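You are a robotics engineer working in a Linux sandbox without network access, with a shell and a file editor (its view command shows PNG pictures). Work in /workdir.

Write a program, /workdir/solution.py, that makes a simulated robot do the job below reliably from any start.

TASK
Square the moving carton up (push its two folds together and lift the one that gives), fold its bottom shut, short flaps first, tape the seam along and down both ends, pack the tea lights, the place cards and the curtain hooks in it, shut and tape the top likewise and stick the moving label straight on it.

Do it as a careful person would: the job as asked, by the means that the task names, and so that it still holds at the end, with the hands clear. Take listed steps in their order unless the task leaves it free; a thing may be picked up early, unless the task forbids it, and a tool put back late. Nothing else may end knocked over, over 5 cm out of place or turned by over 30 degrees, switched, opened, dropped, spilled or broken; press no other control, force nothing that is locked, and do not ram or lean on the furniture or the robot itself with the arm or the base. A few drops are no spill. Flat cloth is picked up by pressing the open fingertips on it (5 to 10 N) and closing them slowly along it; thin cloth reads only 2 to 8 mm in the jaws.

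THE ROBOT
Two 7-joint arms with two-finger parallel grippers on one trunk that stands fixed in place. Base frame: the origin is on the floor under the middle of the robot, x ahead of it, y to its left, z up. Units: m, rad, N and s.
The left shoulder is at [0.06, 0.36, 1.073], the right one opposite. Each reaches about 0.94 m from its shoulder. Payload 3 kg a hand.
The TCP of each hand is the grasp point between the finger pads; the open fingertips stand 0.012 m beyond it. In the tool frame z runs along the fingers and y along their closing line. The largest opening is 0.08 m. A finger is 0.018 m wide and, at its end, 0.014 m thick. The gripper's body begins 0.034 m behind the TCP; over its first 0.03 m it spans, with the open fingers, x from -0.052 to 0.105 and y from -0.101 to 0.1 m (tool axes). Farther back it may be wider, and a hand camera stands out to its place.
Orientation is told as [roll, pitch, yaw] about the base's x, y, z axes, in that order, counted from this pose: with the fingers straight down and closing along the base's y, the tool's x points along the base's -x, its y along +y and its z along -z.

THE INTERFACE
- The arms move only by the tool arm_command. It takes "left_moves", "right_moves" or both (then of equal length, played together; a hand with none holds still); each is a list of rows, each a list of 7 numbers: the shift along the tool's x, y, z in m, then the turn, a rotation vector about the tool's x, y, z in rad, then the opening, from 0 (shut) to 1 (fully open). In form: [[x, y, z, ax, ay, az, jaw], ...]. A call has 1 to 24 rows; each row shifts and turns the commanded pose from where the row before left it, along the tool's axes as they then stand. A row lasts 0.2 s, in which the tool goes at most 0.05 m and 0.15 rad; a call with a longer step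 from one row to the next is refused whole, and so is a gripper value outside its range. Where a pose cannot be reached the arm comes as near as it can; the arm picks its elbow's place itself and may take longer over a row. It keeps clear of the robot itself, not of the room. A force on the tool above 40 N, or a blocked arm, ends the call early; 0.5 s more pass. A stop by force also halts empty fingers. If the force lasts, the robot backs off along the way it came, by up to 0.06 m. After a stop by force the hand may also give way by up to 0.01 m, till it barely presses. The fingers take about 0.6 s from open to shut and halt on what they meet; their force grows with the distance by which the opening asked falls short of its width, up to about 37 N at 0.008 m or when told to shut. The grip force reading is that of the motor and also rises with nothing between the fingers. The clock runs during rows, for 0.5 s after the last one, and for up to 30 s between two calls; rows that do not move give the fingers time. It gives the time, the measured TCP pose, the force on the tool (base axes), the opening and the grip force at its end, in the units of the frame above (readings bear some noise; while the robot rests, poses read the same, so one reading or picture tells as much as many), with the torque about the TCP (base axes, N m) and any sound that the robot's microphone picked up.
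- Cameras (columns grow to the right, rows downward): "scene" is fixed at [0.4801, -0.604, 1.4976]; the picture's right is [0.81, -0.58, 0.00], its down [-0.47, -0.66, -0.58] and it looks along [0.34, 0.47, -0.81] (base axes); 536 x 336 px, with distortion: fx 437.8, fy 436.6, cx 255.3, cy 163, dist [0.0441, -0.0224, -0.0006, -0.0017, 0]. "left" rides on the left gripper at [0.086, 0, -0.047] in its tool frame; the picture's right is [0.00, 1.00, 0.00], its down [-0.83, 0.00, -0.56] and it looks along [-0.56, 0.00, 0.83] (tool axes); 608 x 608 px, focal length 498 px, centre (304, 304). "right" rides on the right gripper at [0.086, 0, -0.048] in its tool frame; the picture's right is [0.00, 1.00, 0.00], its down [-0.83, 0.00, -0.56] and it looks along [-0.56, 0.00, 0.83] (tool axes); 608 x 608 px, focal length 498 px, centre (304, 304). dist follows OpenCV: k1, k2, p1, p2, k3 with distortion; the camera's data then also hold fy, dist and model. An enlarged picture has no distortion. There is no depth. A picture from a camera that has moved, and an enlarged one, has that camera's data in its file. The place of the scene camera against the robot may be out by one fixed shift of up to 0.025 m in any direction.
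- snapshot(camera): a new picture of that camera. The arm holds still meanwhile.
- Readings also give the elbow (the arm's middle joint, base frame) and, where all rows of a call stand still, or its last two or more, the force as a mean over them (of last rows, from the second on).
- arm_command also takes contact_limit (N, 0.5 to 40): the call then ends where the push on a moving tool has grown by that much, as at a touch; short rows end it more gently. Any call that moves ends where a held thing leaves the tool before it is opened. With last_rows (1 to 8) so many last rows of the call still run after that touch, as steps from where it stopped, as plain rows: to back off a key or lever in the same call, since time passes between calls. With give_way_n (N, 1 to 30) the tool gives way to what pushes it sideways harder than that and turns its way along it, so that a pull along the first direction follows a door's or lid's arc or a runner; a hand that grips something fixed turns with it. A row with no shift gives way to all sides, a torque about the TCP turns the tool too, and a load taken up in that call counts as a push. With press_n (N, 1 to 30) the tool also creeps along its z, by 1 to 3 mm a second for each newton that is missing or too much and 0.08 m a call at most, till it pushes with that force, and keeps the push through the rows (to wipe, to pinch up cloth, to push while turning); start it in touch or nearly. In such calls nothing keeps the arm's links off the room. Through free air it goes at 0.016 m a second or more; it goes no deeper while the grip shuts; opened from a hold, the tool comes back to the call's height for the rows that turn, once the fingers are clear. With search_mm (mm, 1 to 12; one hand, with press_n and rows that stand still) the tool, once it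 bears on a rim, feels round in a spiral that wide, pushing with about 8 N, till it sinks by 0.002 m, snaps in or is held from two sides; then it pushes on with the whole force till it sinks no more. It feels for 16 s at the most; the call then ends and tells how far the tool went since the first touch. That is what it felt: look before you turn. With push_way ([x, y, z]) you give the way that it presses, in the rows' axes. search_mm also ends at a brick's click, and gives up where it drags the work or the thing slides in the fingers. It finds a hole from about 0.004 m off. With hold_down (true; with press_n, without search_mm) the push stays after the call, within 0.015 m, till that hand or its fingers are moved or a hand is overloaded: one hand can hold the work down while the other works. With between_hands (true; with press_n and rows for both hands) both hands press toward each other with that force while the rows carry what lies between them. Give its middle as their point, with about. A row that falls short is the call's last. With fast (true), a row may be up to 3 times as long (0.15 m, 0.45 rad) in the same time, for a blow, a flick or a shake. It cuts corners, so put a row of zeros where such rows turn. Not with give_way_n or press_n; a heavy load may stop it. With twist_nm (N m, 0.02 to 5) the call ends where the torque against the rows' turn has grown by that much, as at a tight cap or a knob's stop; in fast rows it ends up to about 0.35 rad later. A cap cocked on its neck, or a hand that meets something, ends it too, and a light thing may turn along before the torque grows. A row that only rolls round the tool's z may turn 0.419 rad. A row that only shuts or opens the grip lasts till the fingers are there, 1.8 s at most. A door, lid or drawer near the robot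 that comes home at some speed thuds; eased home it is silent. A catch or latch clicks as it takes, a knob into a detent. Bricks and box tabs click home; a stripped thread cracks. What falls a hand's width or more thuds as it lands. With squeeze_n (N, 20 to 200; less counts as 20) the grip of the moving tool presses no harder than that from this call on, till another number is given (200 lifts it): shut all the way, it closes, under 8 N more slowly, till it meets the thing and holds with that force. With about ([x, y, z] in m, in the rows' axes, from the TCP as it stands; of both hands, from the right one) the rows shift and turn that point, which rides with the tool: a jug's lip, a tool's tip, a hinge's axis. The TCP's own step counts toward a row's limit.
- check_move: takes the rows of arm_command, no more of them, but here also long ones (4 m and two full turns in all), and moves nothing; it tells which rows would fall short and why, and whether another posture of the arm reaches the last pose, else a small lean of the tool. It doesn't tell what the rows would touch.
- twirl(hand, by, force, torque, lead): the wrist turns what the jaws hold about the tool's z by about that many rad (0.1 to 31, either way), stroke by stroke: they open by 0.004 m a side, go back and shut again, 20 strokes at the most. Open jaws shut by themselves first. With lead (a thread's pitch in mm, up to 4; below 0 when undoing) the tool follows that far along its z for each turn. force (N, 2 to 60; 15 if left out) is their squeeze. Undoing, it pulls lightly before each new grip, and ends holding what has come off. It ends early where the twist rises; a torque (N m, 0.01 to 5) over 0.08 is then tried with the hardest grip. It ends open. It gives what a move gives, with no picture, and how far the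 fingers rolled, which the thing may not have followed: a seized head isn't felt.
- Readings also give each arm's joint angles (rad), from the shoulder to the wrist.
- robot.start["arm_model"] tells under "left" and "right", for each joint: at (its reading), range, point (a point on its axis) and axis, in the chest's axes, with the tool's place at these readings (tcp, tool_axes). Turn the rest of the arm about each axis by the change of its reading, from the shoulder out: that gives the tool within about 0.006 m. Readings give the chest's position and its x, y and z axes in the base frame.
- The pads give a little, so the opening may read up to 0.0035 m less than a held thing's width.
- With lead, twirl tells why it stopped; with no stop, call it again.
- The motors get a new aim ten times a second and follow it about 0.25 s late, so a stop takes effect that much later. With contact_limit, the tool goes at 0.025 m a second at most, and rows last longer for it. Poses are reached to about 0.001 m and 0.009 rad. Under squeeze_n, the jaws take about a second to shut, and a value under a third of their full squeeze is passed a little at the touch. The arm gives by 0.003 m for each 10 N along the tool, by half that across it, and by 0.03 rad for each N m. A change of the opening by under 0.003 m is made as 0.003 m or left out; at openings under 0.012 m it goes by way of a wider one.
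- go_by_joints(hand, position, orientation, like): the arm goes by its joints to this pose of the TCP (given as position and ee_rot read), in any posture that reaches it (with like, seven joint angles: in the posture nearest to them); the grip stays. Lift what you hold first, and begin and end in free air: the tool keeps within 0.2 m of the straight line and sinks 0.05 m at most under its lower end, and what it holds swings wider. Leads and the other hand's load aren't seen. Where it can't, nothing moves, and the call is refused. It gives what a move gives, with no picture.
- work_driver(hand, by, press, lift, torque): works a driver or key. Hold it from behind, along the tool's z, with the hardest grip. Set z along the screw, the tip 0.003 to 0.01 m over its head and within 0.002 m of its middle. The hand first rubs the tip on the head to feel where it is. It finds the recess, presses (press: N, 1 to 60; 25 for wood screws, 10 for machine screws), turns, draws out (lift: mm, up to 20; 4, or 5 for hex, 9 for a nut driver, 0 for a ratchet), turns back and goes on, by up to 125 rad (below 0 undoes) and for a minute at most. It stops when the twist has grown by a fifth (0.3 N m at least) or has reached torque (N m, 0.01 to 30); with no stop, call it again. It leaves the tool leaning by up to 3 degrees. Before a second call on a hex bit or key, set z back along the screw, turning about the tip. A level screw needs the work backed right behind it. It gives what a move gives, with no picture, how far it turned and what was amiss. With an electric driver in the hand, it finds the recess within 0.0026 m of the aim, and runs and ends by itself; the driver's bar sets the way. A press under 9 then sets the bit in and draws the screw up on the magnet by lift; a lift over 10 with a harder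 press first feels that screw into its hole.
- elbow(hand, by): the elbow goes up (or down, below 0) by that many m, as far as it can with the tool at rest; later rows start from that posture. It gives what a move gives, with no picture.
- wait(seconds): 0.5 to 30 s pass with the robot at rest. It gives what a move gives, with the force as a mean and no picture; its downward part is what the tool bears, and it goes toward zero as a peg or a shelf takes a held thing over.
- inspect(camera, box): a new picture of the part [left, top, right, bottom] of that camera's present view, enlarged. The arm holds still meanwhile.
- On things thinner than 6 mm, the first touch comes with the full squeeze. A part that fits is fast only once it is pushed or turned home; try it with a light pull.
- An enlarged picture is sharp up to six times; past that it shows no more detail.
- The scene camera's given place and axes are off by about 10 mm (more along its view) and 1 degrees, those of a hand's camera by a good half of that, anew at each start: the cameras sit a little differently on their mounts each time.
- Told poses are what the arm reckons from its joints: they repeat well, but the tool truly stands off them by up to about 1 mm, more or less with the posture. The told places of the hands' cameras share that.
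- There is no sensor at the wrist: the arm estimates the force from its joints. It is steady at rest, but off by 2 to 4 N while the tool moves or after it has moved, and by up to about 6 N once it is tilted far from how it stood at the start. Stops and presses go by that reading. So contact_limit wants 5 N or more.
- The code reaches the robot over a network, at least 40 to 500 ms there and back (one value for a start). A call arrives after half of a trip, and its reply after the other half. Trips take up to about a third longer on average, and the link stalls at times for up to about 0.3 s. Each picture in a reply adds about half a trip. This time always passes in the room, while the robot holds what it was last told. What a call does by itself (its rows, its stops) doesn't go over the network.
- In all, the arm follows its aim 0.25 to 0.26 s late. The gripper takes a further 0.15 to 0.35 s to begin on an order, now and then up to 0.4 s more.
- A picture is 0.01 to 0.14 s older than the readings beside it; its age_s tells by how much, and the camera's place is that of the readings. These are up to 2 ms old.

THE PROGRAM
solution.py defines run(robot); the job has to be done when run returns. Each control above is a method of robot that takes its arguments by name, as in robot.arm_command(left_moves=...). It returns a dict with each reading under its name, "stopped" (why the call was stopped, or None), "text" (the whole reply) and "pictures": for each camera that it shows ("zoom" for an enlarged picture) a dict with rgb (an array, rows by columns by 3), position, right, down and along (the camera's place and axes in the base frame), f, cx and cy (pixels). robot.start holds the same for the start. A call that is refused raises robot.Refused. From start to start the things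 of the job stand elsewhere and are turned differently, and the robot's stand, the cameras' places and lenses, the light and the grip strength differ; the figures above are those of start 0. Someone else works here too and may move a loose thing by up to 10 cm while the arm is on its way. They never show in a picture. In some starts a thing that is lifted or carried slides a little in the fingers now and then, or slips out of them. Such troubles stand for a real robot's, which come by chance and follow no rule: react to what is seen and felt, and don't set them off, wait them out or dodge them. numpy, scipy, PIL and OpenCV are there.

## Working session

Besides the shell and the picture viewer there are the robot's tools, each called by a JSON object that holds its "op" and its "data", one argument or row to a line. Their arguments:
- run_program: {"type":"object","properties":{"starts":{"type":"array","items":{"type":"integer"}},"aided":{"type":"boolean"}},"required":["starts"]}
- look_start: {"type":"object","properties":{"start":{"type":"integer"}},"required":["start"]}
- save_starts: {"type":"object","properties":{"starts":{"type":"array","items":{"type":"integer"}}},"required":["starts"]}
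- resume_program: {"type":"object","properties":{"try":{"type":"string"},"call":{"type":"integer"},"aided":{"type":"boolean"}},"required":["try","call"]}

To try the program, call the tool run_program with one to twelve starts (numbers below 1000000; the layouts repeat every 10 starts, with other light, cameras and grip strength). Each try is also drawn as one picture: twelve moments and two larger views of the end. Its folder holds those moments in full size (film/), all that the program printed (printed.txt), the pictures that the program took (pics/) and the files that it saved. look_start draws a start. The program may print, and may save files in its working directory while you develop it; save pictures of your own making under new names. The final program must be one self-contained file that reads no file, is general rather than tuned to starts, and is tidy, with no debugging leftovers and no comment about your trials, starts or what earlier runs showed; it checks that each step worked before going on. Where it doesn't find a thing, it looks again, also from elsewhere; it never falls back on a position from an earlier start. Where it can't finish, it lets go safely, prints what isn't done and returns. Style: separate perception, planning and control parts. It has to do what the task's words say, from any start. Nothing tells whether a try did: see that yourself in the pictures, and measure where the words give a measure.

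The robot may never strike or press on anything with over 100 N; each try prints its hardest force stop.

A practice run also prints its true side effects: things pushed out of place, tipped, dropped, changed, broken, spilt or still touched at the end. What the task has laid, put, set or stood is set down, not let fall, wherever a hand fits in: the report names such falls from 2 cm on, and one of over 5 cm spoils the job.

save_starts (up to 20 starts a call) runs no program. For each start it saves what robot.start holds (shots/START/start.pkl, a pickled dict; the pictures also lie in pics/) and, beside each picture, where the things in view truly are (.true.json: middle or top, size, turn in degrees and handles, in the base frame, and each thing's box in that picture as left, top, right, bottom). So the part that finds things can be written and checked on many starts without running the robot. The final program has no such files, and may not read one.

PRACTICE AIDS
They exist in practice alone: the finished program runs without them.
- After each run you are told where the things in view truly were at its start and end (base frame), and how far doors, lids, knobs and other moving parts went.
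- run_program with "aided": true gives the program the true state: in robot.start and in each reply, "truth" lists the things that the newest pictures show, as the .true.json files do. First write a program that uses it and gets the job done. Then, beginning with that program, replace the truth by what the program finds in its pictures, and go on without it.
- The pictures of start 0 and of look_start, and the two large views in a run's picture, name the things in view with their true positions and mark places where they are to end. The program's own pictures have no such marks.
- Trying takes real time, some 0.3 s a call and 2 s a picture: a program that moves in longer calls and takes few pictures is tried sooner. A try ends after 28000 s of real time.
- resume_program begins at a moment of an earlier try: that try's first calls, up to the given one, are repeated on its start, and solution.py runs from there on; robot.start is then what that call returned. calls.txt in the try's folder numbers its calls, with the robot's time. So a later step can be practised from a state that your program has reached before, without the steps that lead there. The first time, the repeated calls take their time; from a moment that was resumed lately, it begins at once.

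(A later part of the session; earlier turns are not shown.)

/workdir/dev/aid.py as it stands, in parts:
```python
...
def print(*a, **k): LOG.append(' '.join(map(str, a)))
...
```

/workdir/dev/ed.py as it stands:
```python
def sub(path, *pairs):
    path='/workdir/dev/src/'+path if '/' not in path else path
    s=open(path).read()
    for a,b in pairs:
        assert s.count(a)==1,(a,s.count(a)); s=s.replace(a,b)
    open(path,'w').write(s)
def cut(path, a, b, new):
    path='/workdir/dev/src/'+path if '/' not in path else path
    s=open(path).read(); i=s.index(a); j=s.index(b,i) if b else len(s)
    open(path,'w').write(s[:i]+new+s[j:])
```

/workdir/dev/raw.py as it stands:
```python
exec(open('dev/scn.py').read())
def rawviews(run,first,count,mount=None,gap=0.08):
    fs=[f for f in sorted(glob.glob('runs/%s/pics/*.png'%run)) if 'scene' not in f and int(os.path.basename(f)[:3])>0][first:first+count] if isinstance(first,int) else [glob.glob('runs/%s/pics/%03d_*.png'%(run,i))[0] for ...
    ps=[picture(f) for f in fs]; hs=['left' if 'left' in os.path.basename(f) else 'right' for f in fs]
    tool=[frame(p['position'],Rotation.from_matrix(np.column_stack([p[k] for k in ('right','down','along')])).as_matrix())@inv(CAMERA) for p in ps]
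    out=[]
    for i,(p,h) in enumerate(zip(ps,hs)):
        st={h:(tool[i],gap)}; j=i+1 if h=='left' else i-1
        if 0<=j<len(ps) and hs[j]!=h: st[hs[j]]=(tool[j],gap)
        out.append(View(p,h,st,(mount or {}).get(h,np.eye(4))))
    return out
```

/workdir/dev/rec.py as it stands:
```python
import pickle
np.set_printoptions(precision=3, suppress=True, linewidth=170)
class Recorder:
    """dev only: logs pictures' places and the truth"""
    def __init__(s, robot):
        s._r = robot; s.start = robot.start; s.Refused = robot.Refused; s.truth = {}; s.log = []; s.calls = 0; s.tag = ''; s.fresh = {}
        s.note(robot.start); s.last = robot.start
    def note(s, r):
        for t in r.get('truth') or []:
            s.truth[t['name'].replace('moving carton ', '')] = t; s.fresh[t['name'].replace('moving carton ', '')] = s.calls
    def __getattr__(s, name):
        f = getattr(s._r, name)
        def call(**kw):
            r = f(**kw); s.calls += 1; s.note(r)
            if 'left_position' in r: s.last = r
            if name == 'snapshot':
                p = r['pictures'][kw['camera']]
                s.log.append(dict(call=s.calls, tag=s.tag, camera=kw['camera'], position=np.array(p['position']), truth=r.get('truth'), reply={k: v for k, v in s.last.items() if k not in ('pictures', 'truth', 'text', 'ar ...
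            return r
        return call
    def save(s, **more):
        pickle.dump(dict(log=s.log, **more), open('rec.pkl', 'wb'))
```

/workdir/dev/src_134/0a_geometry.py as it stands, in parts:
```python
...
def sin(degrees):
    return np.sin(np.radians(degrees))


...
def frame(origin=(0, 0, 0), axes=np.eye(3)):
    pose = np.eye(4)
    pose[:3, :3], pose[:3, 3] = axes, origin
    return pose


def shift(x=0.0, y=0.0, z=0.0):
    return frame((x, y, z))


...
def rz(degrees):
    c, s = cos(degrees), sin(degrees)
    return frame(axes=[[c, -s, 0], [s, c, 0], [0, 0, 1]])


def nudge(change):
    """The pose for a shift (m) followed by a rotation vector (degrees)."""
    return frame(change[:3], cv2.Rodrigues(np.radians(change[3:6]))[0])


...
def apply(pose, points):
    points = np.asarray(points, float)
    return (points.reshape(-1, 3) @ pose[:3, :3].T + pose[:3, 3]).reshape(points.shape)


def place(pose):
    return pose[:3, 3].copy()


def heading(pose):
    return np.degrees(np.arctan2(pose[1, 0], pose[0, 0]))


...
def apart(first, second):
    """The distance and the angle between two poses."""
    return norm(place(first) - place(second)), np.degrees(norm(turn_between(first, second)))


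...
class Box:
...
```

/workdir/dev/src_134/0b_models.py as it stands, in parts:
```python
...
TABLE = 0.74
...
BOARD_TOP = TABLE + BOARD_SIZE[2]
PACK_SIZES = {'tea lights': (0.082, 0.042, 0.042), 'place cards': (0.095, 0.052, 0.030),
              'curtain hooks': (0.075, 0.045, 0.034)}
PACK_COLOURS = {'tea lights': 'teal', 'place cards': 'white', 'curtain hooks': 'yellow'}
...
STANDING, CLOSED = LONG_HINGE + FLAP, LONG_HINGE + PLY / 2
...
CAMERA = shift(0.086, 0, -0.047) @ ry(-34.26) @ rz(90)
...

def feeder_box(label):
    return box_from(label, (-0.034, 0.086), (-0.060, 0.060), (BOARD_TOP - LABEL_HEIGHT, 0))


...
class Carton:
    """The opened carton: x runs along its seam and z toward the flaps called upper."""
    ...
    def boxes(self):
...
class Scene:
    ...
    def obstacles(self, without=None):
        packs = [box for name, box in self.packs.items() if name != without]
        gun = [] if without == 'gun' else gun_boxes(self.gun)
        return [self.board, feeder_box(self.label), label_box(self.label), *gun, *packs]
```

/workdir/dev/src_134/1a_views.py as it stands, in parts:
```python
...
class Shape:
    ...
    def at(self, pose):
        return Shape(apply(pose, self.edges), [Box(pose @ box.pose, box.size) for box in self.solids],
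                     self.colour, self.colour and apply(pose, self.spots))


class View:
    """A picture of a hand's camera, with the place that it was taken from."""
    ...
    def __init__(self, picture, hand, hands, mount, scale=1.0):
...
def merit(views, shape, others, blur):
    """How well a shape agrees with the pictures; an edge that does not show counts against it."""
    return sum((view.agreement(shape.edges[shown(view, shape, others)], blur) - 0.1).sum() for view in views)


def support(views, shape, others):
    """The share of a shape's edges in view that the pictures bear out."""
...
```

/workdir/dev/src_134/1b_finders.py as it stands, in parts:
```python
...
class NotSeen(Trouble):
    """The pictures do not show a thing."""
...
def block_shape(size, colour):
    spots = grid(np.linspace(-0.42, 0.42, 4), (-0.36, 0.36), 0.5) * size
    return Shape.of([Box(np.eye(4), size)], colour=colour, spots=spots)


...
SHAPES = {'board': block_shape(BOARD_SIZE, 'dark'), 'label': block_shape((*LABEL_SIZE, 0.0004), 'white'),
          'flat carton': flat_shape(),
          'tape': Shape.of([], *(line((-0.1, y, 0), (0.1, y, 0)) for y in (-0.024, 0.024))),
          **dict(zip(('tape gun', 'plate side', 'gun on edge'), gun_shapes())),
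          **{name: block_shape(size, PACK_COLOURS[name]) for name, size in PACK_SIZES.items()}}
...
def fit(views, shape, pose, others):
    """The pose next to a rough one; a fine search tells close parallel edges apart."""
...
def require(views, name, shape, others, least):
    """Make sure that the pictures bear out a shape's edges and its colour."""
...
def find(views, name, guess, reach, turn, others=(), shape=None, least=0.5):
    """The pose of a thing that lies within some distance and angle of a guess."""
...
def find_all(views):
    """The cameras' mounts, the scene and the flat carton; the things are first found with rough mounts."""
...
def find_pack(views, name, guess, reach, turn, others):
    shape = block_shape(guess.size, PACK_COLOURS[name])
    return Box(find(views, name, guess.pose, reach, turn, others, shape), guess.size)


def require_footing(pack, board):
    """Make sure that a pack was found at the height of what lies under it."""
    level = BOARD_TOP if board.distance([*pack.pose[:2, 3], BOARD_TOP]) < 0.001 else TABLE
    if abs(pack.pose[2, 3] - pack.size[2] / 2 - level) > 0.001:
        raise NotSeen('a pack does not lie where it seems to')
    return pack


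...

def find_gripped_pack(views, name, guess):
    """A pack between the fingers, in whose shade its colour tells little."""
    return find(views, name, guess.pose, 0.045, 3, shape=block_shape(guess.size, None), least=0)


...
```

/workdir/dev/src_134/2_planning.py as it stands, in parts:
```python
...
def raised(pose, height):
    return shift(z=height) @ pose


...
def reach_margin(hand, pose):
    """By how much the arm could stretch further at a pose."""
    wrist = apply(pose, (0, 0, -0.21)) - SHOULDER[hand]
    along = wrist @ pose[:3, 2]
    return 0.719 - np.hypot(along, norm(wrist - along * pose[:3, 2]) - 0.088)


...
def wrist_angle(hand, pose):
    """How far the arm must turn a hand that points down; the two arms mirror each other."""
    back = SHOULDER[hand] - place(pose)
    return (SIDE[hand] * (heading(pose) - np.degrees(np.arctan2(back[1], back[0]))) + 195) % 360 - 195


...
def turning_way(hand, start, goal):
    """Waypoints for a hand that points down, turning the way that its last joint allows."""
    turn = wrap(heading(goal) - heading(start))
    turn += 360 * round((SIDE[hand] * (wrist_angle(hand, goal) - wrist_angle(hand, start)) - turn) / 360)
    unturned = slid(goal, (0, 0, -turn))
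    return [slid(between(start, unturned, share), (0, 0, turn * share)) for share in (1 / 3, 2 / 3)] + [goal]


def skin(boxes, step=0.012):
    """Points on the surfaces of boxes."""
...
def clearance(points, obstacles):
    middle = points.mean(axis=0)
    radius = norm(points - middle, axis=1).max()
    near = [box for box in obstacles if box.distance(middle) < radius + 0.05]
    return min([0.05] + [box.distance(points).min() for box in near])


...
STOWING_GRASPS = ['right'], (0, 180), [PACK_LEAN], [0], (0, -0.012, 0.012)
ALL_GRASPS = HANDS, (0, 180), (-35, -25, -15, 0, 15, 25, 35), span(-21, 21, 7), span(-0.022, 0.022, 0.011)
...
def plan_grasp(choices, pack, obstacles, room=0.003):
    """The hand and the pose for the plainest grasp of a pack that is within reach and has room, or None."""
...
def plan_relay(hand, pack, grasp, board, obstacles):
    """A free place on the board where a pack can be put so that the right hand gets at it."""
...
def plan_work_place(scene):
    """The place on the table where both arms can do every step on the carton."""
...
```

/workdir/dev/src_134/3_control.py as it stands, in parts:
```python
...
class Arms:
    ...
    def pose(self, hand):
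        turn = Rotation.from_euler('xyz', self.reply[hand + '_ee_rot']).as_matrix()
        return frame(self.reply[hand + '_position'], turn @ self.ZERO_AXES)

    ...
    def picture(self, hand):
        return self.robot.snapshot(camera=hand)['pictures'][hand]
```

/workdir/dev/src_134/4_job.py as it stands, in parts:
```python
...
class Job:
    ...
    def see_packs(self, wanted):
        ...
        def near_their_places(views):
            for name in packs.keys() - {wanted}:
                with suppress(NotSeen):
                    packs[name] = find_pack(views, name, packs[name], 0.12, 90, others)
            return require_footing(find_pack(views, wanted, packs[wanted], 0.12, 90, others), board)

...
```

```bash
cd /workdir && P=runs/134_start169/pics; python3 dev/mont.py v/a.png 4 400 $P/293_left.png $P/297_left.png $P/304_left.png $P/309_right.png $P/335_left.png $P/339_left.png $P/343_left.png $P/374_left.png $P/440_left.png $P/444_left.png $P/479_left.png $P/492_left.png; sed -n 112,128p dev/src/2_planning.py; sed -n 520,546p dev/src/2_planning.py; cat > dev/t66.py <<'E'
exec(open('dev/raw.py').read())
run='134_start169'
for i in (304,339,343,374,378,409,444,449,479,484):
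    v=rawviews(run,[i],0)[0]; p=picture(glob.glob('runs/%s/pics/%03d_*.png'%(run,i))[0])
    T=frame(p['position'],Rotation.from_matrix(np.column_stack([p[k] for k in ('right','down','along')])).as_matrix())@inv(CAMERA)
    print(i,np.round(place(T),3),np.round(T[:3,2],2),'head %.0f wrist %.0f reach %.3f'%(heading(T),wrist_angle('left',T),reach_margin('left',T)))
E
export OMP_NUM_THREADS=1; python3 dev/t66.py; cat dev/kin.py | head -60
```

```text
        yield from (0 if wrist_can_turn(choice[0], pose) else -1 for pose in poses)
        yield from (reach_margin(choice[0], pose) - 0.015 for pose in poses)
        yield from (clearance(apply(pose, points), obstacles) - 0.015 for pose in poses)

    def cost(choice):
        return 0.1 * norm(choice[1] - np.mean(spots, axis=0)) + 1e-4 * abs(choice[3]) + 1e-6 * abs(choice[2])

    best = best_of(itertools.product(hands, spots, span(-180, 165, 15), span(-20, 20, 10)), cost, margins)
    return dict(hand=best[0], press=press(best), change=change, jaw=jaw) if min(margins(best)) > -0.013 else None


# -- squaring up

SQUEEZED, PINCHED, FIRM, RELEASED = 0.364, 0.347, 0.009, 0.273
OVERFOLD, ROLLING_HEIGHT = 135, 0.245

# Arguments of rocking_grip: the folds are pushed well past square, since the carton springs back.
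    return plan_drag(HANDS, spots, frame(best_of(ways, lambda way: 0.01 * norm(way), margins)), 0.0, obstacles)


def plan_relay(hand, pack, grasp, board, obstacles):
    """A free place on the board where a pack can be put so that the right hand gets at it."""
    held = inv(pack.pose) @ grasp
    points = skin(hand_boxes(np.eye(4), pack.size[1] + 0.02))

    def placed(spot):
        pose = board.pose @ shift(spot[0], spot[1], (BOARD_SIZE[2] + pack.size[2]) / 2) @ rz(spot[2])
        return Box(pose, pack.size)

    def margins(spot):
        box = placed(spot)
        grasps = (hand, box.pose @ held), ('right', pack_grasp(box, 0 if spot[2] > 0 else 180, PACK_LEAN))
        yield from (0 if wrist_can_turn(*grasp) else -1 for grasp in grasps)
        yield from (reach_margin(side, raised(pose, height)) - 0.022 for side, pose in grasps for height in (0, 0.18))
        yield clearance(skin([box]), obstacles) - 0.015
        for (_, pose), height in itertools.product(grasps, span(0, 0.12, 0.04)):
            yield clearance(apply(raised(pose, height), points), obstacles) - 0.014

    def cost(spot):
        return 0.005 * (abs(spot[0] + 0.115) + spot[1] + 1) + 2e-4 * (abs(spot[2]) != 90)

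    spots = itertools.product(span(-0.145, -0.025, 0.01), span(-0.095, 0.045, 0.01), (90, -90, 60, -120))
    return placed(best_of(spots, cost, margins))

304 [0.535 0.332 1.077] [ 0.09 -0.13 -0.99] head 125 wrist -52 reach 0.297
339 [0.73  0.05  0.865] [ 0.07  0.43 -0.9 ] head 99 wrist -56 reach 0.037
343 [0.729 0.049 0.78 ] [ 0.08  0.43 -0.9 ] head 98 wrist -57 reach 0.034
374 [0.728 0.05  0.865] [ 0.08  0.43 -0.9 ] head 98 wrist -57 reach 0.040
378 [0.727 0.048 0.78 ] [ 0.07  0.43 -0.9 ] head 98 wrist -57 reach 0.034
409 [0.727 0.049 0.865] [ 0.07  0.43 -0.9 ] head 99 wrist -56 reach 0.040
444 [0.725 0.05  0.865] [ 0.07  0.43 -0.9 ] head 99 wrist -56 reach 0.042
449 [0.724 0.049 0.781] [ 0.08  0.43 -0.9 ] head 98 wrist -57 reach 0.038
479 [0.723 0.05  0.865] [ 0.07  0.43 -0.9 ] head 98 wrist -57 reach 0.044
484 [0.721 0.049 0.781] [ 0.08  0.43 -0.9 ] head 98 wrist -57 reach 0.040
def skew(a): return np.array([[0,-a[2],a[1]],[a[2],0,-a[0]],[-a[1],a[0],0]])
class Kin:
    def __init__(s, m, chest):
        s.at=np.array(m['at']); s.lo,s.hi=np.array(m['range']).T
        s.pt=np.array(m['point'])+chest; s.ax=np.array(m['axis']); s.ax/=np.linalg.norm(s.ax,axis=1)[:,None]
        s.tcp=np.array(m['tcp'])+chest; s.R=np.array(m['tool_axes']).T
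        s.K=[skew(a) for a in s.ax]; s.K2=[k@k for k in s.K]
    def fk(s,q):
        R=np.eye(3); t=np.zeros(3); pts=np.empty((7,3)); axs=np.empty((7,3))
        for i,d in enumerate(q-s.at):
            pts[i]=R@s.pt[i]+t; axs[i]=R@s.ax[i]
            R=R@(np.eye(3)+math.sin(d)*s.K[i]+(1-math.cos(d))*s.K2[i]); t=pts[i]-R@s.pt[i]
        return R@s.tcp+t,R@s.R,pts,axs
    def ik(s,p,R,q,it=40,margin=0.05):
        q=np.array(q,float)
        for _ in range(it):
            pc,Rc,pts,axs=s.fk(q)
            e=np.r_[p-pc,0.3*cv2.Rodrigues(R@Rc.T)[0].ravel()]
            err=np.linalg.norm(e)
            if err<3e-4: break
            J=np.vstack([np.cross(axs,pc-pts).T,0.3*axs.T])
            for _ in range(2):
                dq=J.T@np.linalg.solve(J@J.T+(2e-4+0.02*err**2*10)*np.eye(6),e)
                st=((q<=s.lo+margin+1e-9)&(dq<0))|((q>=s.hi-margin-1e-9)&(dq>0))
                if not st.any(): break
                J[:,st]=0
            q=np.clip(q+dq*min(1,0.5/np.abs(dq).max()),s.lo+margin,s.hi-margin)
        return q,err
    def all(s,p,R,n=30,seed=0):
        rng=np.random.default_rng(seed); out=[]
        for k in range(n):
            q,e=s.ik(p,R,s.at+rng.normal(size=7)*np.array([.5,.4,.7,.5,1.5,.8,1.5]))
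            if e<1e-3: out.append(q)
        return out
```

View /workdir/v/a.png

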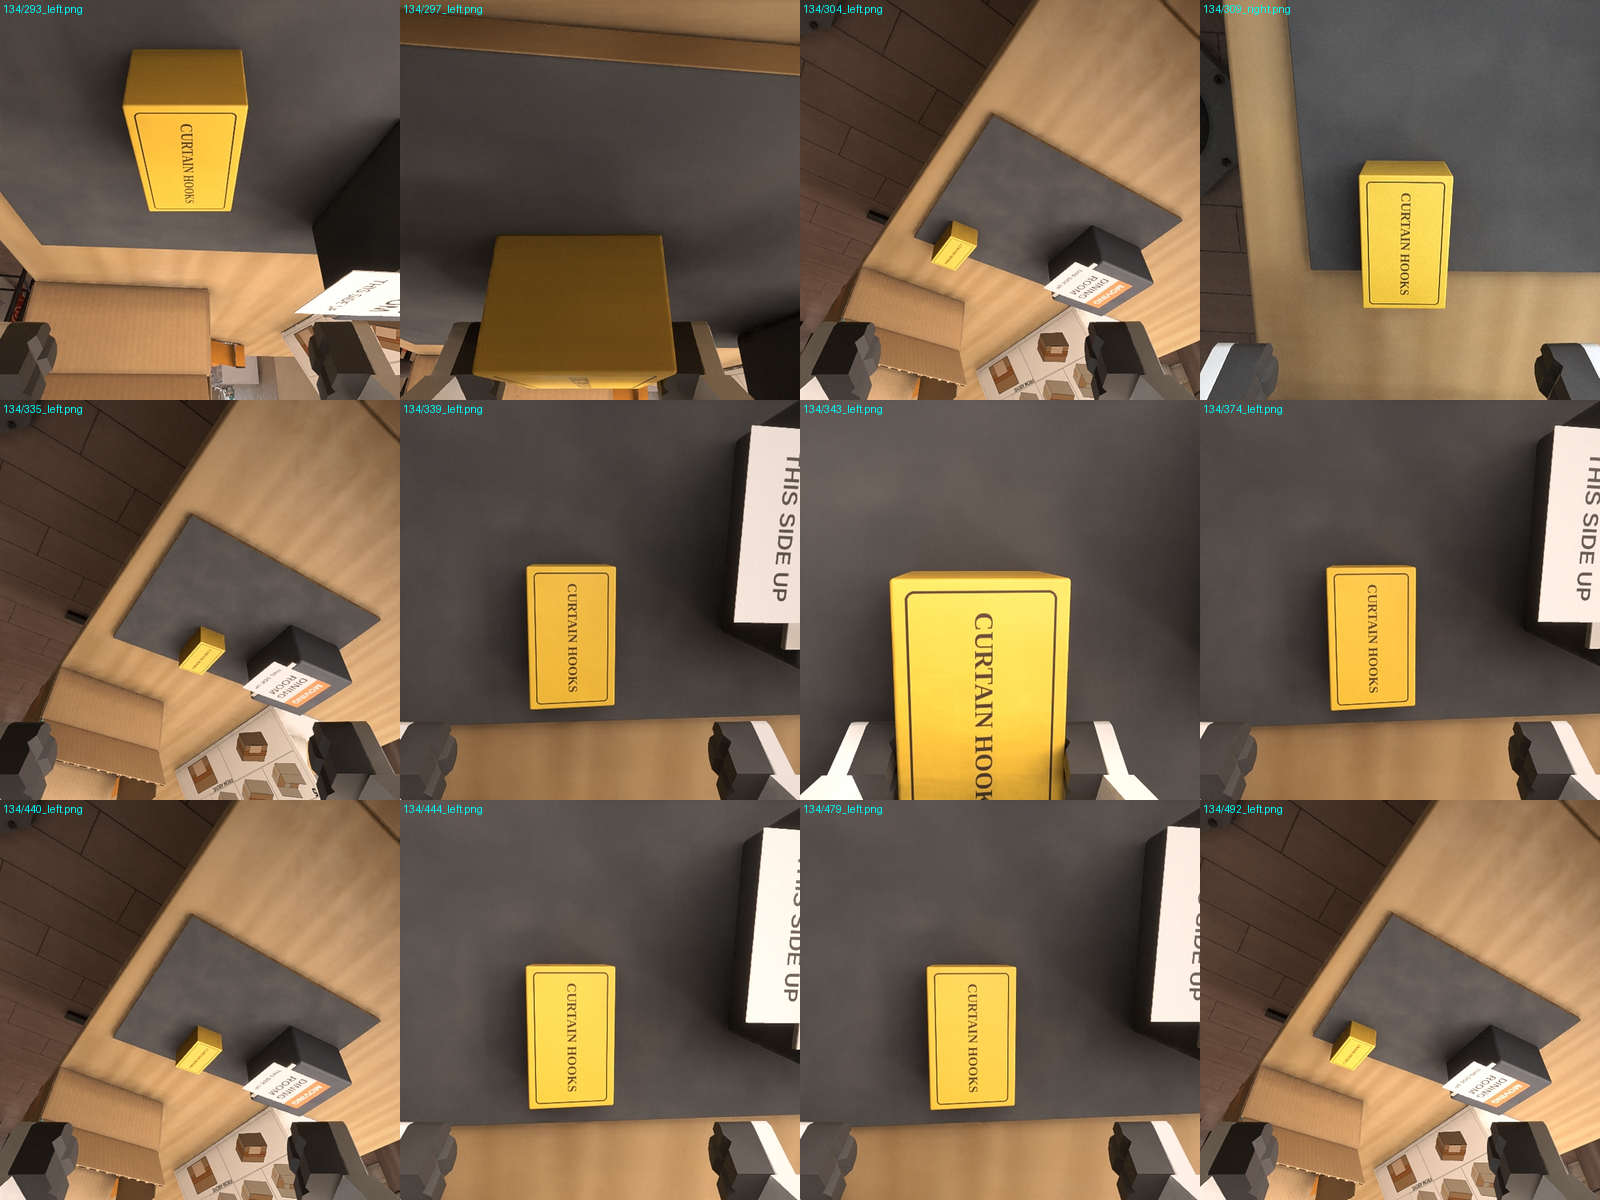

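```bash
cd /workdir && export OMP_NUM_THREADS=1 OPENBLAS_NUM_THREADS=1; cat dev/build.py; cat > dev/t67.py <<'E'
exec(open('dev/raw.py').read())
run='134_start169'
mount,S,F=find_all(rawviews(run,0,12)); W=plan_work_place(S)
pickle.dump((mount,W),open('/tmp/m169.pkl','wb'))
name='curtain hooks'
S.packs={name:S.packs[name]}
C=Carton(W@shift(z=CLOSED),upper=(0,0,-28,-28),lower=(90,)*4)
others=[feeder_box(S.label),*C.boxes()]
for i in (335,370,405,440,475):
    pack=find_pack(rawviews(run,[i],0,mount),name,S.packs[name],0.2,90,others); S.packs[name]=pack
    obs=S.obstacles(without=name)
    hand,g=plan_grasp(ALL_GRASPS,pack,obs+C.boxes(),0.001)
    goal=plan_relay(hand,pack,g,S.board,obs[1:]+C.boxes())
    e=goal.pose@inv(pack.pose)@g
    print(i,hand,np.round(place(pack.pose),3),'%.0f'%heading(pack.pose),'->',np.round(place(goal.pose),3),'%.0f'%heading(goal.pose))
    for p in [raised(g,0.11),*turning_way(hand,raised(g,0.11),raised(e,0.11))]:
        print('    ',np.round(place(p),3),np.round(p[:3,2],2),'head %.0f wrist %.0f reach %.3f'%(heading(p),wrist_angle(hand,p),reach_margin(hand,p)))
E
python3 dev/t67.py
```

```text
"""build.py [final=1] [from=RUN:STEP] [last=N] [call=N] [extra=file] [snap=func] -> solution.py"""
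import sys,glob,pickle,base64
o=dict(a.split('=') for a in sys.argv[1:])
src=''.join(open(f).read().rstrip('\n')+'\n\n\n' for f in sorted(glob.glob('/workdir/dev/src/*.py'))).rstrip('\n')+'\n'
if 'final' not in o:
    state,first,call0='',0,0
    if 'from' in o:
        run,first=o['from'].split(':'); first=int(first); d=sorted(glob.glob('/workdir/runs/%s*'%run))[-1]
        call0,st=pickle.load(open(d+'/rec.pkl','rb'))['states'][first]; state=base64.b64encode(st).decode(); print('resume',d.split('/')[-1],'call',call0)
    call0=int(o.get('call',call0))
    src+='SNAP=%r\n'%o.get('snap','').split(',')+'FIRST,LAST,CALL0=%d,%d,%d\nSTATE=%r\n'%(first,int(o.get('last',99)),call0,state)+open('/workdir/dev/rec.py').read()+open('/workdir/dev/aid.py').read()
    for f in filter(None,o.get('extra','').split(',')): src+=open(f).read()
open('/workdir/solution.py','w').write(src); exec(compile(src,'solution.py','exec'),{'__name__':'__main__'})
335 left [0.73  0.067 0.766] -85 -> [0.658 0.033 0.766] 93
     [0.731 0.051 0.89 ] [ 0.07  0.43 -0.9 ] head 99 wrist -57 reach 0.037
     [0.707 0.05  0.89 ] [-0.34  0.28 -0.9 ] head 158 wrist 4 reach -0.009
     [0.683 0.05  0.89 ] [-0.41 -0.15 -0.9 ] head -143 wrist 64 reach 0.039
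     [0.659 0.049 0.89 ] [-0.09 -0.43 -0.9 ] head -83 wrist 124 reach 0.152
370 left [0.728 0.067 0.766] -85 -> [0.658 0.033 0.766] 93
     [0.728 0.05  0.89 ] [ 0.07  0.43 -0.9 ] head 99 wrist -56 reach 0.039
     [0.705 0.05  0.89 ] [-0.34  0.28 -0.9 ] head 158 wrist 4 reach -0.008
     [0.682 0.05  0.89 ] [-0.41 -0.15 -0.9 ] head -143 wrist 64 reach 0.039
     [0.659 0.049 0.89 ] [-0.09 -0.43 -0.9 ] head -83 wrist 124 reach 0.152
405 left [0.727 0.067 0.766] -85 -> [0.658 0.033 0.766] 93
     [0.727 0.05  0.89 ] [ 0.07  0.43 -0.9 ] head 98 wrist -57 reach 0.041
     [0.704 0.05  0.89 ] [-0.33  0.28 -0.9 ] head 158 wrist 4 reach -0.007
     [0.681 0.05  0.89 ] [-0.41 -0.14 -0.9 ] head -143 wrist 64 reach 0.040
     [0.659 0.049 0.89 ] [-0.09 -0.43 -0.9 ] head -83 wrist 124 reach 0.152
440 left [0.725 0.067 0.766] -85 -> [0.658 0.033 0.766] 93
     [0.725 0.051 0.89 ] [ 0.07  0.43 -0.9 ] head 98 wrist -57 reach 0.043
     [0.703 0.05  0.89 ] [-0.33  0.28 -0.9 ] head 158 wrist 4 reach -0.005
     [0.681 0.05  0.89 ] [-0.41 -0.14 -0.9 ] head -143 wrist 64 reach 0.040
     [0.659 0.049 0.89 ] [-0.09 -0.43 -0.9 ] head -83 wrist 124 reach 0.152
475 left [0.723 0.067 0.766] -85 -> [0.658 0.033 0.766] 93
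     [0.723 0.051 0.89 ] [ 0.07  0.43 -0.9 ] head 98 wrist -57 reach 0.045
     [0.701 0.05  0.89 ] [-0.33  0.28 -0.9 ] head 158 wrist 3 reach -0.004
     [0.68 0.05 0.89] [-0.41 -0.14 -0.9 ] head -143 wrist 64 reach 0.041
     [0.659 0.049 0.89 ] [-0.09 -0.43 -0.9 ] head -83 wrist 124 reach 0.152
```

```bash
cd /workdir && export OMP_NUM_THREADS=1 OPENBLAS_NUM_THREADS=1; grep -n "BOARD_SIZE =\|BOARD_SIZE,\|PACK_SIZES =" -A2 dev/src/0b_models.py; grep -n "require_footing" dev/src/*.py dev/aid.py dev/rec.py; grep -n "def merit" -A22 dev/src/1a_views.py; grep -n "def support" -A14 dev/src/1a_views.py
python3 - <<'E'
exec(open('dev/ed.py').read())
cut('1b_finders.py','def require_footing','def find_gripped_pack','''def settle_pack(views, name, pack, board, others):
    """Of the ways in which a pack can rest about where it was found, the one that the pictures bear out."""
    shape, found = block_shape(pack.size, PACK_COLOURS[name]), []
    for kind, rough in rests(pack, board, 0.012).items():
        possible = rests(Box(fit(views, shape, rough, others), pack.size), board, 0.004)
        if kind in possible:
            found.append(possible[kind])
    if not found:
        raise NotSeen(f'the {name} do not lie where they seem to')
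    best = max(found, key=lambda pose: merit(views, shape.at(pose), others, 1))
    require(views, name, shape.at(best), others, 0.5)
    return Box(best, pack.size)


def find_stray_pack(views, name, around, board, others):
    """A pack anywhere around a place, on the board or on the table, on its back or on its side."""
    length, width, height = PACK_SIZES[name]
    found = []
    for size, level in itertools.product(((length, width, height), (length, height, width)), (BOARD_TOP, TABLE)):
        shape = block_shape(size, PACK_COLOURS[name])
        with suppress(NotSeen):
            rough = find(views, name, shift(*around[:2], level + size[2] / 2), 0.25, 90, others, shape, 0.3)
            pack = settle_pack(views, name, Box(rough, size), board, others)
            found.append((support(views, shape.at(pack.pose), others), pack))
    if not found:
        raise NotSeen(f'the {name} cannot be seen')
    return max(found, key=lambda entry: entry[0])[1]


''')
sub('0b_models.py',('def feeder_box(label):','''def rests(pack, board, slack):
    """The poses in which a pack can rest about where it is, by what it rests on."""
    middle, level = apply(inv(board.pose), place(pack.pose))[:2], rz(heading(pack.pose))
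    beyond = np.abs(middle) - np.array(board.size[:2]) / 2
    axis = np.argmax(beyond)
    outward = np.sign(middle[axis]) * board.pose[:3, axis]
    half = np.abs(outward @ level[:3, :2]) @ pack.size[:2] / 2
    slope = np.degrees(board.size[2] / (max(beyond[axis], 0) + half))
    kinds = {'board': (-np.inf, 0, BOARD_TOP, 0), 'both': (0, half, TABLE + half * sin(slope), slope),
             'table': (half, np.inf, TABLE, 0)}
    return {kind: nudge([*pack.pose[:2, 3], height + pack.size[2] / 2, *tilt * np.cross(Z, outward)]) @ level
            for kind, (least, most, height, tilt) in kinds.items() if least - slack < beyond[axis] < most + slack}


def feeder_box(label):'''))
sub('4_job.py',('return require_footing(find_pack(views, wanted, packs[wanted], 0.12, 90, others), board)',
 'return settle_pack(views, wanted, find_pack(views, wanted, packs[wanted], 0.12, 90, others), board, others)'))
sub('2_planning.py',('''        yield clearance(skin([box]), obstacles) - 0.015
        for (_, pose), height''','''        yield from (reach_margin(hand, raised(pose, 0.11)) - 0.012 for pose in turning_way(hand, grasp, grasps[0][1]))
        yield clearance(skin([box]), obstacles) - 0.015
        for (_, pose), height'''))
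E
python3 dev/t67.py | head -10
cat > dev/t68.py <<'E'
exec(open('dev/raw.py').read())
import time
run='134_start168'
mount,S,F=find_all(rawviews(run,0,12)); W=plan_work_place(S)
name='curtain hooks'
C=Carton(W@shift(z=CLOSED),upper=(0,0,-28,-28),lower=(90,)*4)
others=[feeder_box(S.label),*C.boxes()]
def d(p): return '%s head %.0f tilt %.1f'%(np.round(place(p.pose),4),heading(p.pose),np.degrees(np.arccos(min(1,p.pose[2,2]))))
v=rawviews(run,[338,339],0,mount); t=time.time()
pack=find_stray_pack(v,name,(apply(S.board.pose,(-0.09,0,0))+place(W))/2,S.board,others); print('stray',d(pack),time.time()-t)
start=Box(shift(0.68,0.0,BOARD_TOP+0.018)@rz(90),PACK_SIZES[name])
for i in (331,333,335,372,405,407,436,463,465,467):
    v=rawviews(run,[i],0,mount)
    for g in (start,pack):
        try:
            t=time.time(); p=find_pack(v,name,g,0.12,90,others); t1=time.time(); q=settle_pack(v,name,p,S.board,others); print(i,d(p),'|',d(q),'s%.2f'%support(v,SHAPES[name].at(q.pose),others),'%.2f %.2f'%(t1-t,time.time()-t1))
        except NotSeen as e: print(i,e)
for i,j in ((343,347),(376,380),(411,416),(440,None),(471,None)):
    v=rawviews(run,[i],0,mount); 
    for x in v: x.__init__(picture(glob.glob('runs/%s/pics/%03d_*.png'%(run,i))[0]),'left',{'left':(frame(picture(glob.glob('runs/%s/pics/%03d_*.png'%(run,i))[0])['position'],Rotation.from_matrix(np.column_stack([picture(glob.glob('runs/%s/pics/%03d_*.png'%(run,i))[0])[k] for k in ('right','down','along')])).as_matrix())@inv(CAMERA),0.08)},mount['left'],0.4)
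    try:
        p=find_pack(v,name,pack,0.06,45,()); print('close',i,d(p),'s%.2f'%support(v,SHAPES[name].at(p.pose),()))
        if j:
            pic=picture(glob.glob('runs/%s/pics/%03d_*.png'%(run,j))[0]); T=frame(pic['position'],Rotation.from_matrix(np.column_stack([pic[k] for k in ('right','down','along')])).as_matrix())@inv(CAMERA)
            h=find_gripped_pack([View(pic,'left',{'left':(T,0.044)},mount['left'],0.25)],name,p); print('   gripped',np.round(apply(inv(p.pose),place(h)),4))
    except NotSeen as e: print('close',i,e)
E
python3 dev/t68.py
```

```text
6:BOARD_SIZE = (0.35, 0.26, 0.009)
7-BOARD_TOP = TABLE + BOARD_SIZE[2]
8:PACK_SIZES = {'tea lights': (0.082, 0.042, 0.042), 'place cards': (0.095, 0.052, 0.030),
9-              'curtain hooks': (0.075, 0.045, 0.034)}
10-PACK_COLOURS = {'tea lights': 'teal', 'place cards': 'white', 'curtain hooks': 'yellow'}
dev/src/1b_finders.py:202:def require_footing(pack, board):
dev/src/1b_finders.py:218:            found.append((support(views, shape.at(pose), others), require_footing(Box(pose, size), board)))
dev/src/4_job.py:591:            return require_footing(find_pack(views, wanted, packs[wanted], 0.12, 90, others), board)
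219:def merit(views, shape, others, blur):
220-    """How well a shape agrees with the pictures; an edge that does not show counts against it."""
221-    return sum((view.agreement(shape.edges[shown(view, shape, others)], blur) - 0.1).sum() for view in views)
222-
223-
224-def support(views, shape, others):
225-    """The share of a shape's edges in view that the pictures bear out."""
226-    hits = []
227-    for view in views:
228-        edges = shape.edges[shown(view, shape, others)]
229-        if len(edges):
230-            found, _, plainness = view.nearest_edges(edges, 2)
231-            hits.extend(plainness * (norm(found - view.pixels(edges[:, 0]), axis=1) < 1.5))
232-    return np.sum(hits) / (len(hits) + 20)
233-
234-
235-def refine(views, model, spread, others, reaches=(5, 3, 2, 2), start=None):
236-    """The values for which a model's edges lie best on those of the pictures.
237-
238-    The model makes a shape from the values; the spread tells how far from 0 each is likely to be.
239-    """
240-    spread = np.array(spread, float)
241-    values = np.zeros(len(spread)) if start is None else start
224:def support(views, shape, others):
225-    """The share of a shape's edges in view that the pictures bear out."""
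226-    hits = []
227-    for view in views:
228-        edges = shape.edges[shown(view, shape, others)]
229-        if len(edges):
230-            found, _, plainness = view.nearest_edges(edges, 2)
231-            hits.extend(plainness * (norm(found - view.pixels(edges[:, 0]), axis=1) < 1.5))
232-    return np.sum(hits) / (len(hits) + 20)
233-
234-
235-def refine(views, model, spread, others, reaches=(5, 3, 2, 2), start=None):
236-    """The values for which a model's edges lie best on those of the pictures.
237-
238-    The model makes a shape from the values; the spread tells how far from 0 each is likely to be.
335 left [0.73  0.067 0.766] -85 -> [0.657 0.063 0.766] -87
     [0.731 0.051 0.89 ] [ 0.07  0.43 -0.9 ] head 99 wrist -57 reach 0.037
     [0.706 0.049 0.89 ] [ 0.08  0.43 -0.9 ] head 98 wrist -56 reach 0.059
     [0.681 0.048 0.89 ] [ 0.08  0.43 -0.9 ] head 97 wrist -56 reach 0.080
     [0.656 0.047 0.89 ] [ 0.09  0.43 -0.9 ] head 97 wrist -56 reach 0.100
370 left [0.728 0.067 0.766] -85 -> [0.657 0.063 0.766] -87
     [0.728 0.05  0.89 ] [ 0.07  0.43 -0.9 ] head 99 wrist -56 reach 0.039
     [0.704 0.049 0.89 ] [ 0.08  0.43 -0.9 ] head 98 wrist -56 reach 0.060
     [0.68  0.048 0.89 ] [ 0.08  0.43 -0.9 ] head 97 wrist -56 reach 0.080
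     [0.656 0.047 0.89 ] [ 0.09  0.43 -0.9 ] head 97 wrist -56 reach 0.100
stray [ 0.729 -0.053  0.763] head 89 tilt 9.0 3.0545132160186768
331 the curtain hooks cannot be seen
331 [ 0.727 -0.053  0.763] head 90 tilt 9.0 | [ 0.727 -0.053  0.763] head 90 tilt 9.1 s0.74 0.18 0.01
333 the curtain hooks cannot be seen
333 [ 0.728 -0.053  0.763] head 90 tilt 9.0 | [ 0.728 -0.053  0.763] head 90 tilt 9.1 s0.75 0.16 0.01
335 [ 0.726 -0.054  0.767] head 86 tilt 0.0 | [ 0.728 -0.053  0.763] head 90 tilt 9.0 s0.75 0.28 0.01
335 [ 0.728 -0.053  0.763] head 90 tilt 9.0 | [ 0.728 -0.053  0.763] head 90 tilt 9.1 s0.75 0.17 0.01
372 the curtain hooks cannot be seen
372 [ 0.727 -0.053  0.763] head 90 tilt 9.0 | [ 0.727 -0.053  0.763] head 90 tilt 9.0 s0.74 0.18 0.01
405 the curtain hooks cannot be seen
405 [ 0.728 -0.054  0.763] head 90 tilt 9.0 | [ 0.728 -0.054  0.763] head 90 tilt 8.9 s0.73 0.18 0.01
407 the curtain hooks cannot be seen
407 [ 0.728 -0.053  0.763] head 90 tilt 9.0 | [ 0.728 -0.053  0.763] head 90 tilt 9.1 s0.74 0.18 0.01
436 [ 0.725 -0.058  0.767] head 86 tilt 0.0 | [ 0.728 -0.057  0.763] head 91 tilt 8.5 s0.73 0.29 0.01
436 [ 0.727 -0.056  0.763] head 91 tilt 9.0 | [ 0.728 -0.057  0.763] head 91 tilt 8.5 s0.73 0.18 0.01
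463 [ 0.725 -0.058  0.767] head 86 tilt 0.0 | [ 0.728 -0.057  0.763] head 91 tilt 8.6 s0.73 0.28 0.01
463 [ 0.727 -0.056  0.763] head 91 tilt 9.0 | [ 0.728 -0.056  0.763] head 91 tilt 8.6 s0.73 0.16 0.01
465 the curtain hooks cannot be seen
465 [ 0.726 -0.055  0.763] head 91 tilt 9.0 | [ 0.727 -0.055  0.763] head 91 tilt 8.7 s0.74 0.17 0.01
467 [ 0.725 -0.058  0.767] head 87 tilt 0.0 | [ 0.728 -0.056  0.763] head 91 tilt 8.6 s0.75 0.29 0.01
467 [ 0.727 -0.056  0.763] head 91 tilt 9.0 | [ 0.728 -0.056  0.763] head 91 tilt 8.6 s0.75 0.17 0.01
close 343 [ 0.727 -0.054  0.763] head 90 tilt 9.0 s0.74
   gripped [-0.003  0.001  0.001]
close 376 [ 0.726 -0.055  0.763] head 90 tilt 9.0 s0.74
   gripped [-0.002 -0.002  0.   ]
close 411 [ 0.727 -0.055  0.763] head 90 tilt 9.0 s0.74
   gripped [-0.003  0.001  0.   ]
close 440 [ 0.726 -0.057  0.763] head 91 tilt 9.0 s0.71
close 471 [ 0.726 -0.057  0.763] head 91 tilt 9.0 s0.70
```

```bash
cd /workdir && export OMP_NUM_THREADS=1 OPENBLAS_NUM_THREADS=1; python3 - <<'E'
exec(open('dev/ed.py').read())
cut('1b_finders.py','def settle_pack','def find_gripped_pack','''def find_resting_pack(views, name, guess, reach, board, others):
    """A pack that may have come to rest in any way: on the board, on the table, or propped up on the board's edge."""
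    shape, found = block_shape(guess.size, PACK_COLOURS[name]), []
    rough = Box(find(views, name, guess.pose, reach, 90, others, shape, 0.25), guess.size)
    for kind, pose in rests(rough, board, 0.012).items():
        possible = rests(Box(fit(views, shape, pose, others), guess.size), board, 0.004)
        if kind in possible:
            found.append(possible[kind])
    if not found:
        raise NotSeen(f'the {name} do not lie where they seem to')
    best = max(found, key=lambda pose: merit(views, shape.at(pose), others, 1))
    require(views, name, shape.at(best), others, 0.5)
    return Box(best, guess.size)


def find_stray_pack(views, name, around, board, others):
    """A pack anywhere around a place, on its back or on its side."""
    length, width, height = PACK_SIZES[name]
    found = []
    for size, level in itertools.product(((length, width, height), (length, height, width)), (BOARD_TOP, TABLE)):
        with suppress(NotSeen):
            guess = Box(shift(*around[:2], level + size[2] / 2), size)
            found.append(find_resting_pack(views, name, guess, 0.25, board, others))
    if not found:
        raise NotSeen(f'the {name} cannot be seen')
    return max(found, key=lambda pack: support(views, block_shape(pack.size, None).at(pack.pose), others))


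''')
sub('4_job.py',('return settle_pack(views, wanted, find_pack(views, wanted, packs[wanted], 0.12, 90, others), board, others)',
 'return find_resting_pack(views, wanted, packs[wanted], 0.12, board, others)'))
E
grep -n "def block_shape" -A14 dev/src/1b_finders.py
cat > dev/t69.py <<'E'
exec(open('dev/raw.py').read())
import inspect
src=open('dev/src_134/2_planning.py').read(); i=src.index('def plan_relay'); j=src.index('\n\n\n',i)
exec(src[i:j].replace('def plan_relay','def old_relay'))
def d(p): return '%s %.0f t%.0f'%(np.round(place(p.pose),3),heading(p.pose),np.degrees(np.arccos(min(1,p.pose[2,2]))))
for run in sys.argv[1:]:
    vs=rawviews(run,0,12); mount,S,F=find_all(vs); W=plan_work_place(S)
    C=Carton(W@shift(z=CLOSED),upper=(0,0,-28,-28),lower=(90,)*4); print(run)
    for name in list(PACK_SIZES):
        pack=S.packs[name]; obs=S.obstacles(without=name)
        q=find_resting_pack(vs[:1],name,pack,0.12,S.board,[feeder_box(S.label)])
        line='  %s %s seen again %.4f'%(name,d(pack),apart(q.pose,pack.pose)[0])
        if not plan_grasp(STOWING_GRASPS,pack,obs+C.boxes()):
            hand,g=plan_grasp(ALL_GRASPS,pack,obs+C.boxes())
            a=old_relay(hand,pack,g,S.board,obs[1:]+C.boxes()); b=plan_relay(hand,pack,g,S.board,obs[1:]+C.boxes())
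            line+=' relay %s %s'%(hand,d(a))+(' same' if np.allclose(a.pose,b.pose) else ' NEW '+d(b))
        print(line); del S.packs[name]
E
(python3 dev/t69.py 128_start160 128_start161 134_start162 134_start163 134_start164 > /tmp/a.txt 2>&1 &  python3 dev/t69.py 134_start165 134_start166 134_start167 134_start168 134_start169 > /tmp/b.txt 2>&1; wait); cat /tmp/a.txt /tmp/b.txt
```

```text
78:def block_shape(size, colour):
79-    spots = grid(np.linspace(-0.42, 0.42, 4), (-0.36, 0.36), 0.5) * size
80-    return Shape.of([Box(np.eye(4), size)], colour=colour, spots=spots)
81-
82-
83-def gun_shapes():
84-    """The tape gun from the side of its roll, from the side of its steel plate, and on edge."""
85-    handle = box_from(np.eye(4), *(np.add(ends, (0.001, -0.001)) for ends in HANDLE))
86-    rim, core = (ring(HUB @ shift(z=0.024), radius) for radius in (ROLL_RADIUS, 0.038))
87-    red = grid([GRIP_SPOT[0]], (-0.19, -0.22, -0.25, -0.285), 0.017)
88-    red_hub = apply(HUB, grid((-0.024, 0.02), (-0.02, 0.02), 0.024))
89-    roll_side = Shape.of([handle], rim, core, ring(HUB @ shift(z=0.029), 0.014), ring(shift(z=0.025), ROLLER_RADIUS),
90-                         colour='red', spots=np.vstack([red, red_hub]))
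91-    plate = outline(*[(x, y, -0.029) for x, y in PLATE + PLATE[:1]])
92-    rings = np.vstack([rim, core]) * (1, 1, -1)
128_start160
  tea lights [0.658 0.071 0.77 ] -7 t0 seen again 0.0002
  place cards [0.637 0.191 0.764] -93 t0 seen again 0.0001
  curtain hooks [0.722 0.187 0.766] -84 t0 seen again 0.0001 relay left [0.658 0.051 0.766] -89 t0 same
Traceback (most recent call last):
  File "/workdir/dev/t69.py", line 7, in <module>
    vs=rawviews(run,0,12); mount,S,F=find_all(vs); W=plan_work_place(S)
                                     ~~~~~~~~^^^^
  File "<string>", line 192, in find_all
  File "<string>", line 172, in find_table_edge
TypeError: 'str' object is not callable
134_start165
  tea lights [0.68  0.113 0.77 ] -5 t0 seen again 0.0006
  place cards [0.654 0.232 0.764] 89 t0 seen again 0.0003 relay left [0.682 0.093 0.764] 93 t0 same
  curtain hooks [0.739 0.232 0.766] -82 t0 seen again 0.0004 relay left [0.682 0.093 0.766] 93 t0 same
Traceback (most recent call last):
  File "/workdir/dev/t69.py", line 7, in <module>
    vs=rawviews(run,0,12); mount,S,F=find_all(vs); W=plan_work_place(S)
                                     ~~~~~~~~^^^^
  File "<string>", line 192, in find_all
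  File "<string>", line 172, in find_table_edge
TypeError: 'str' object is not callable
```

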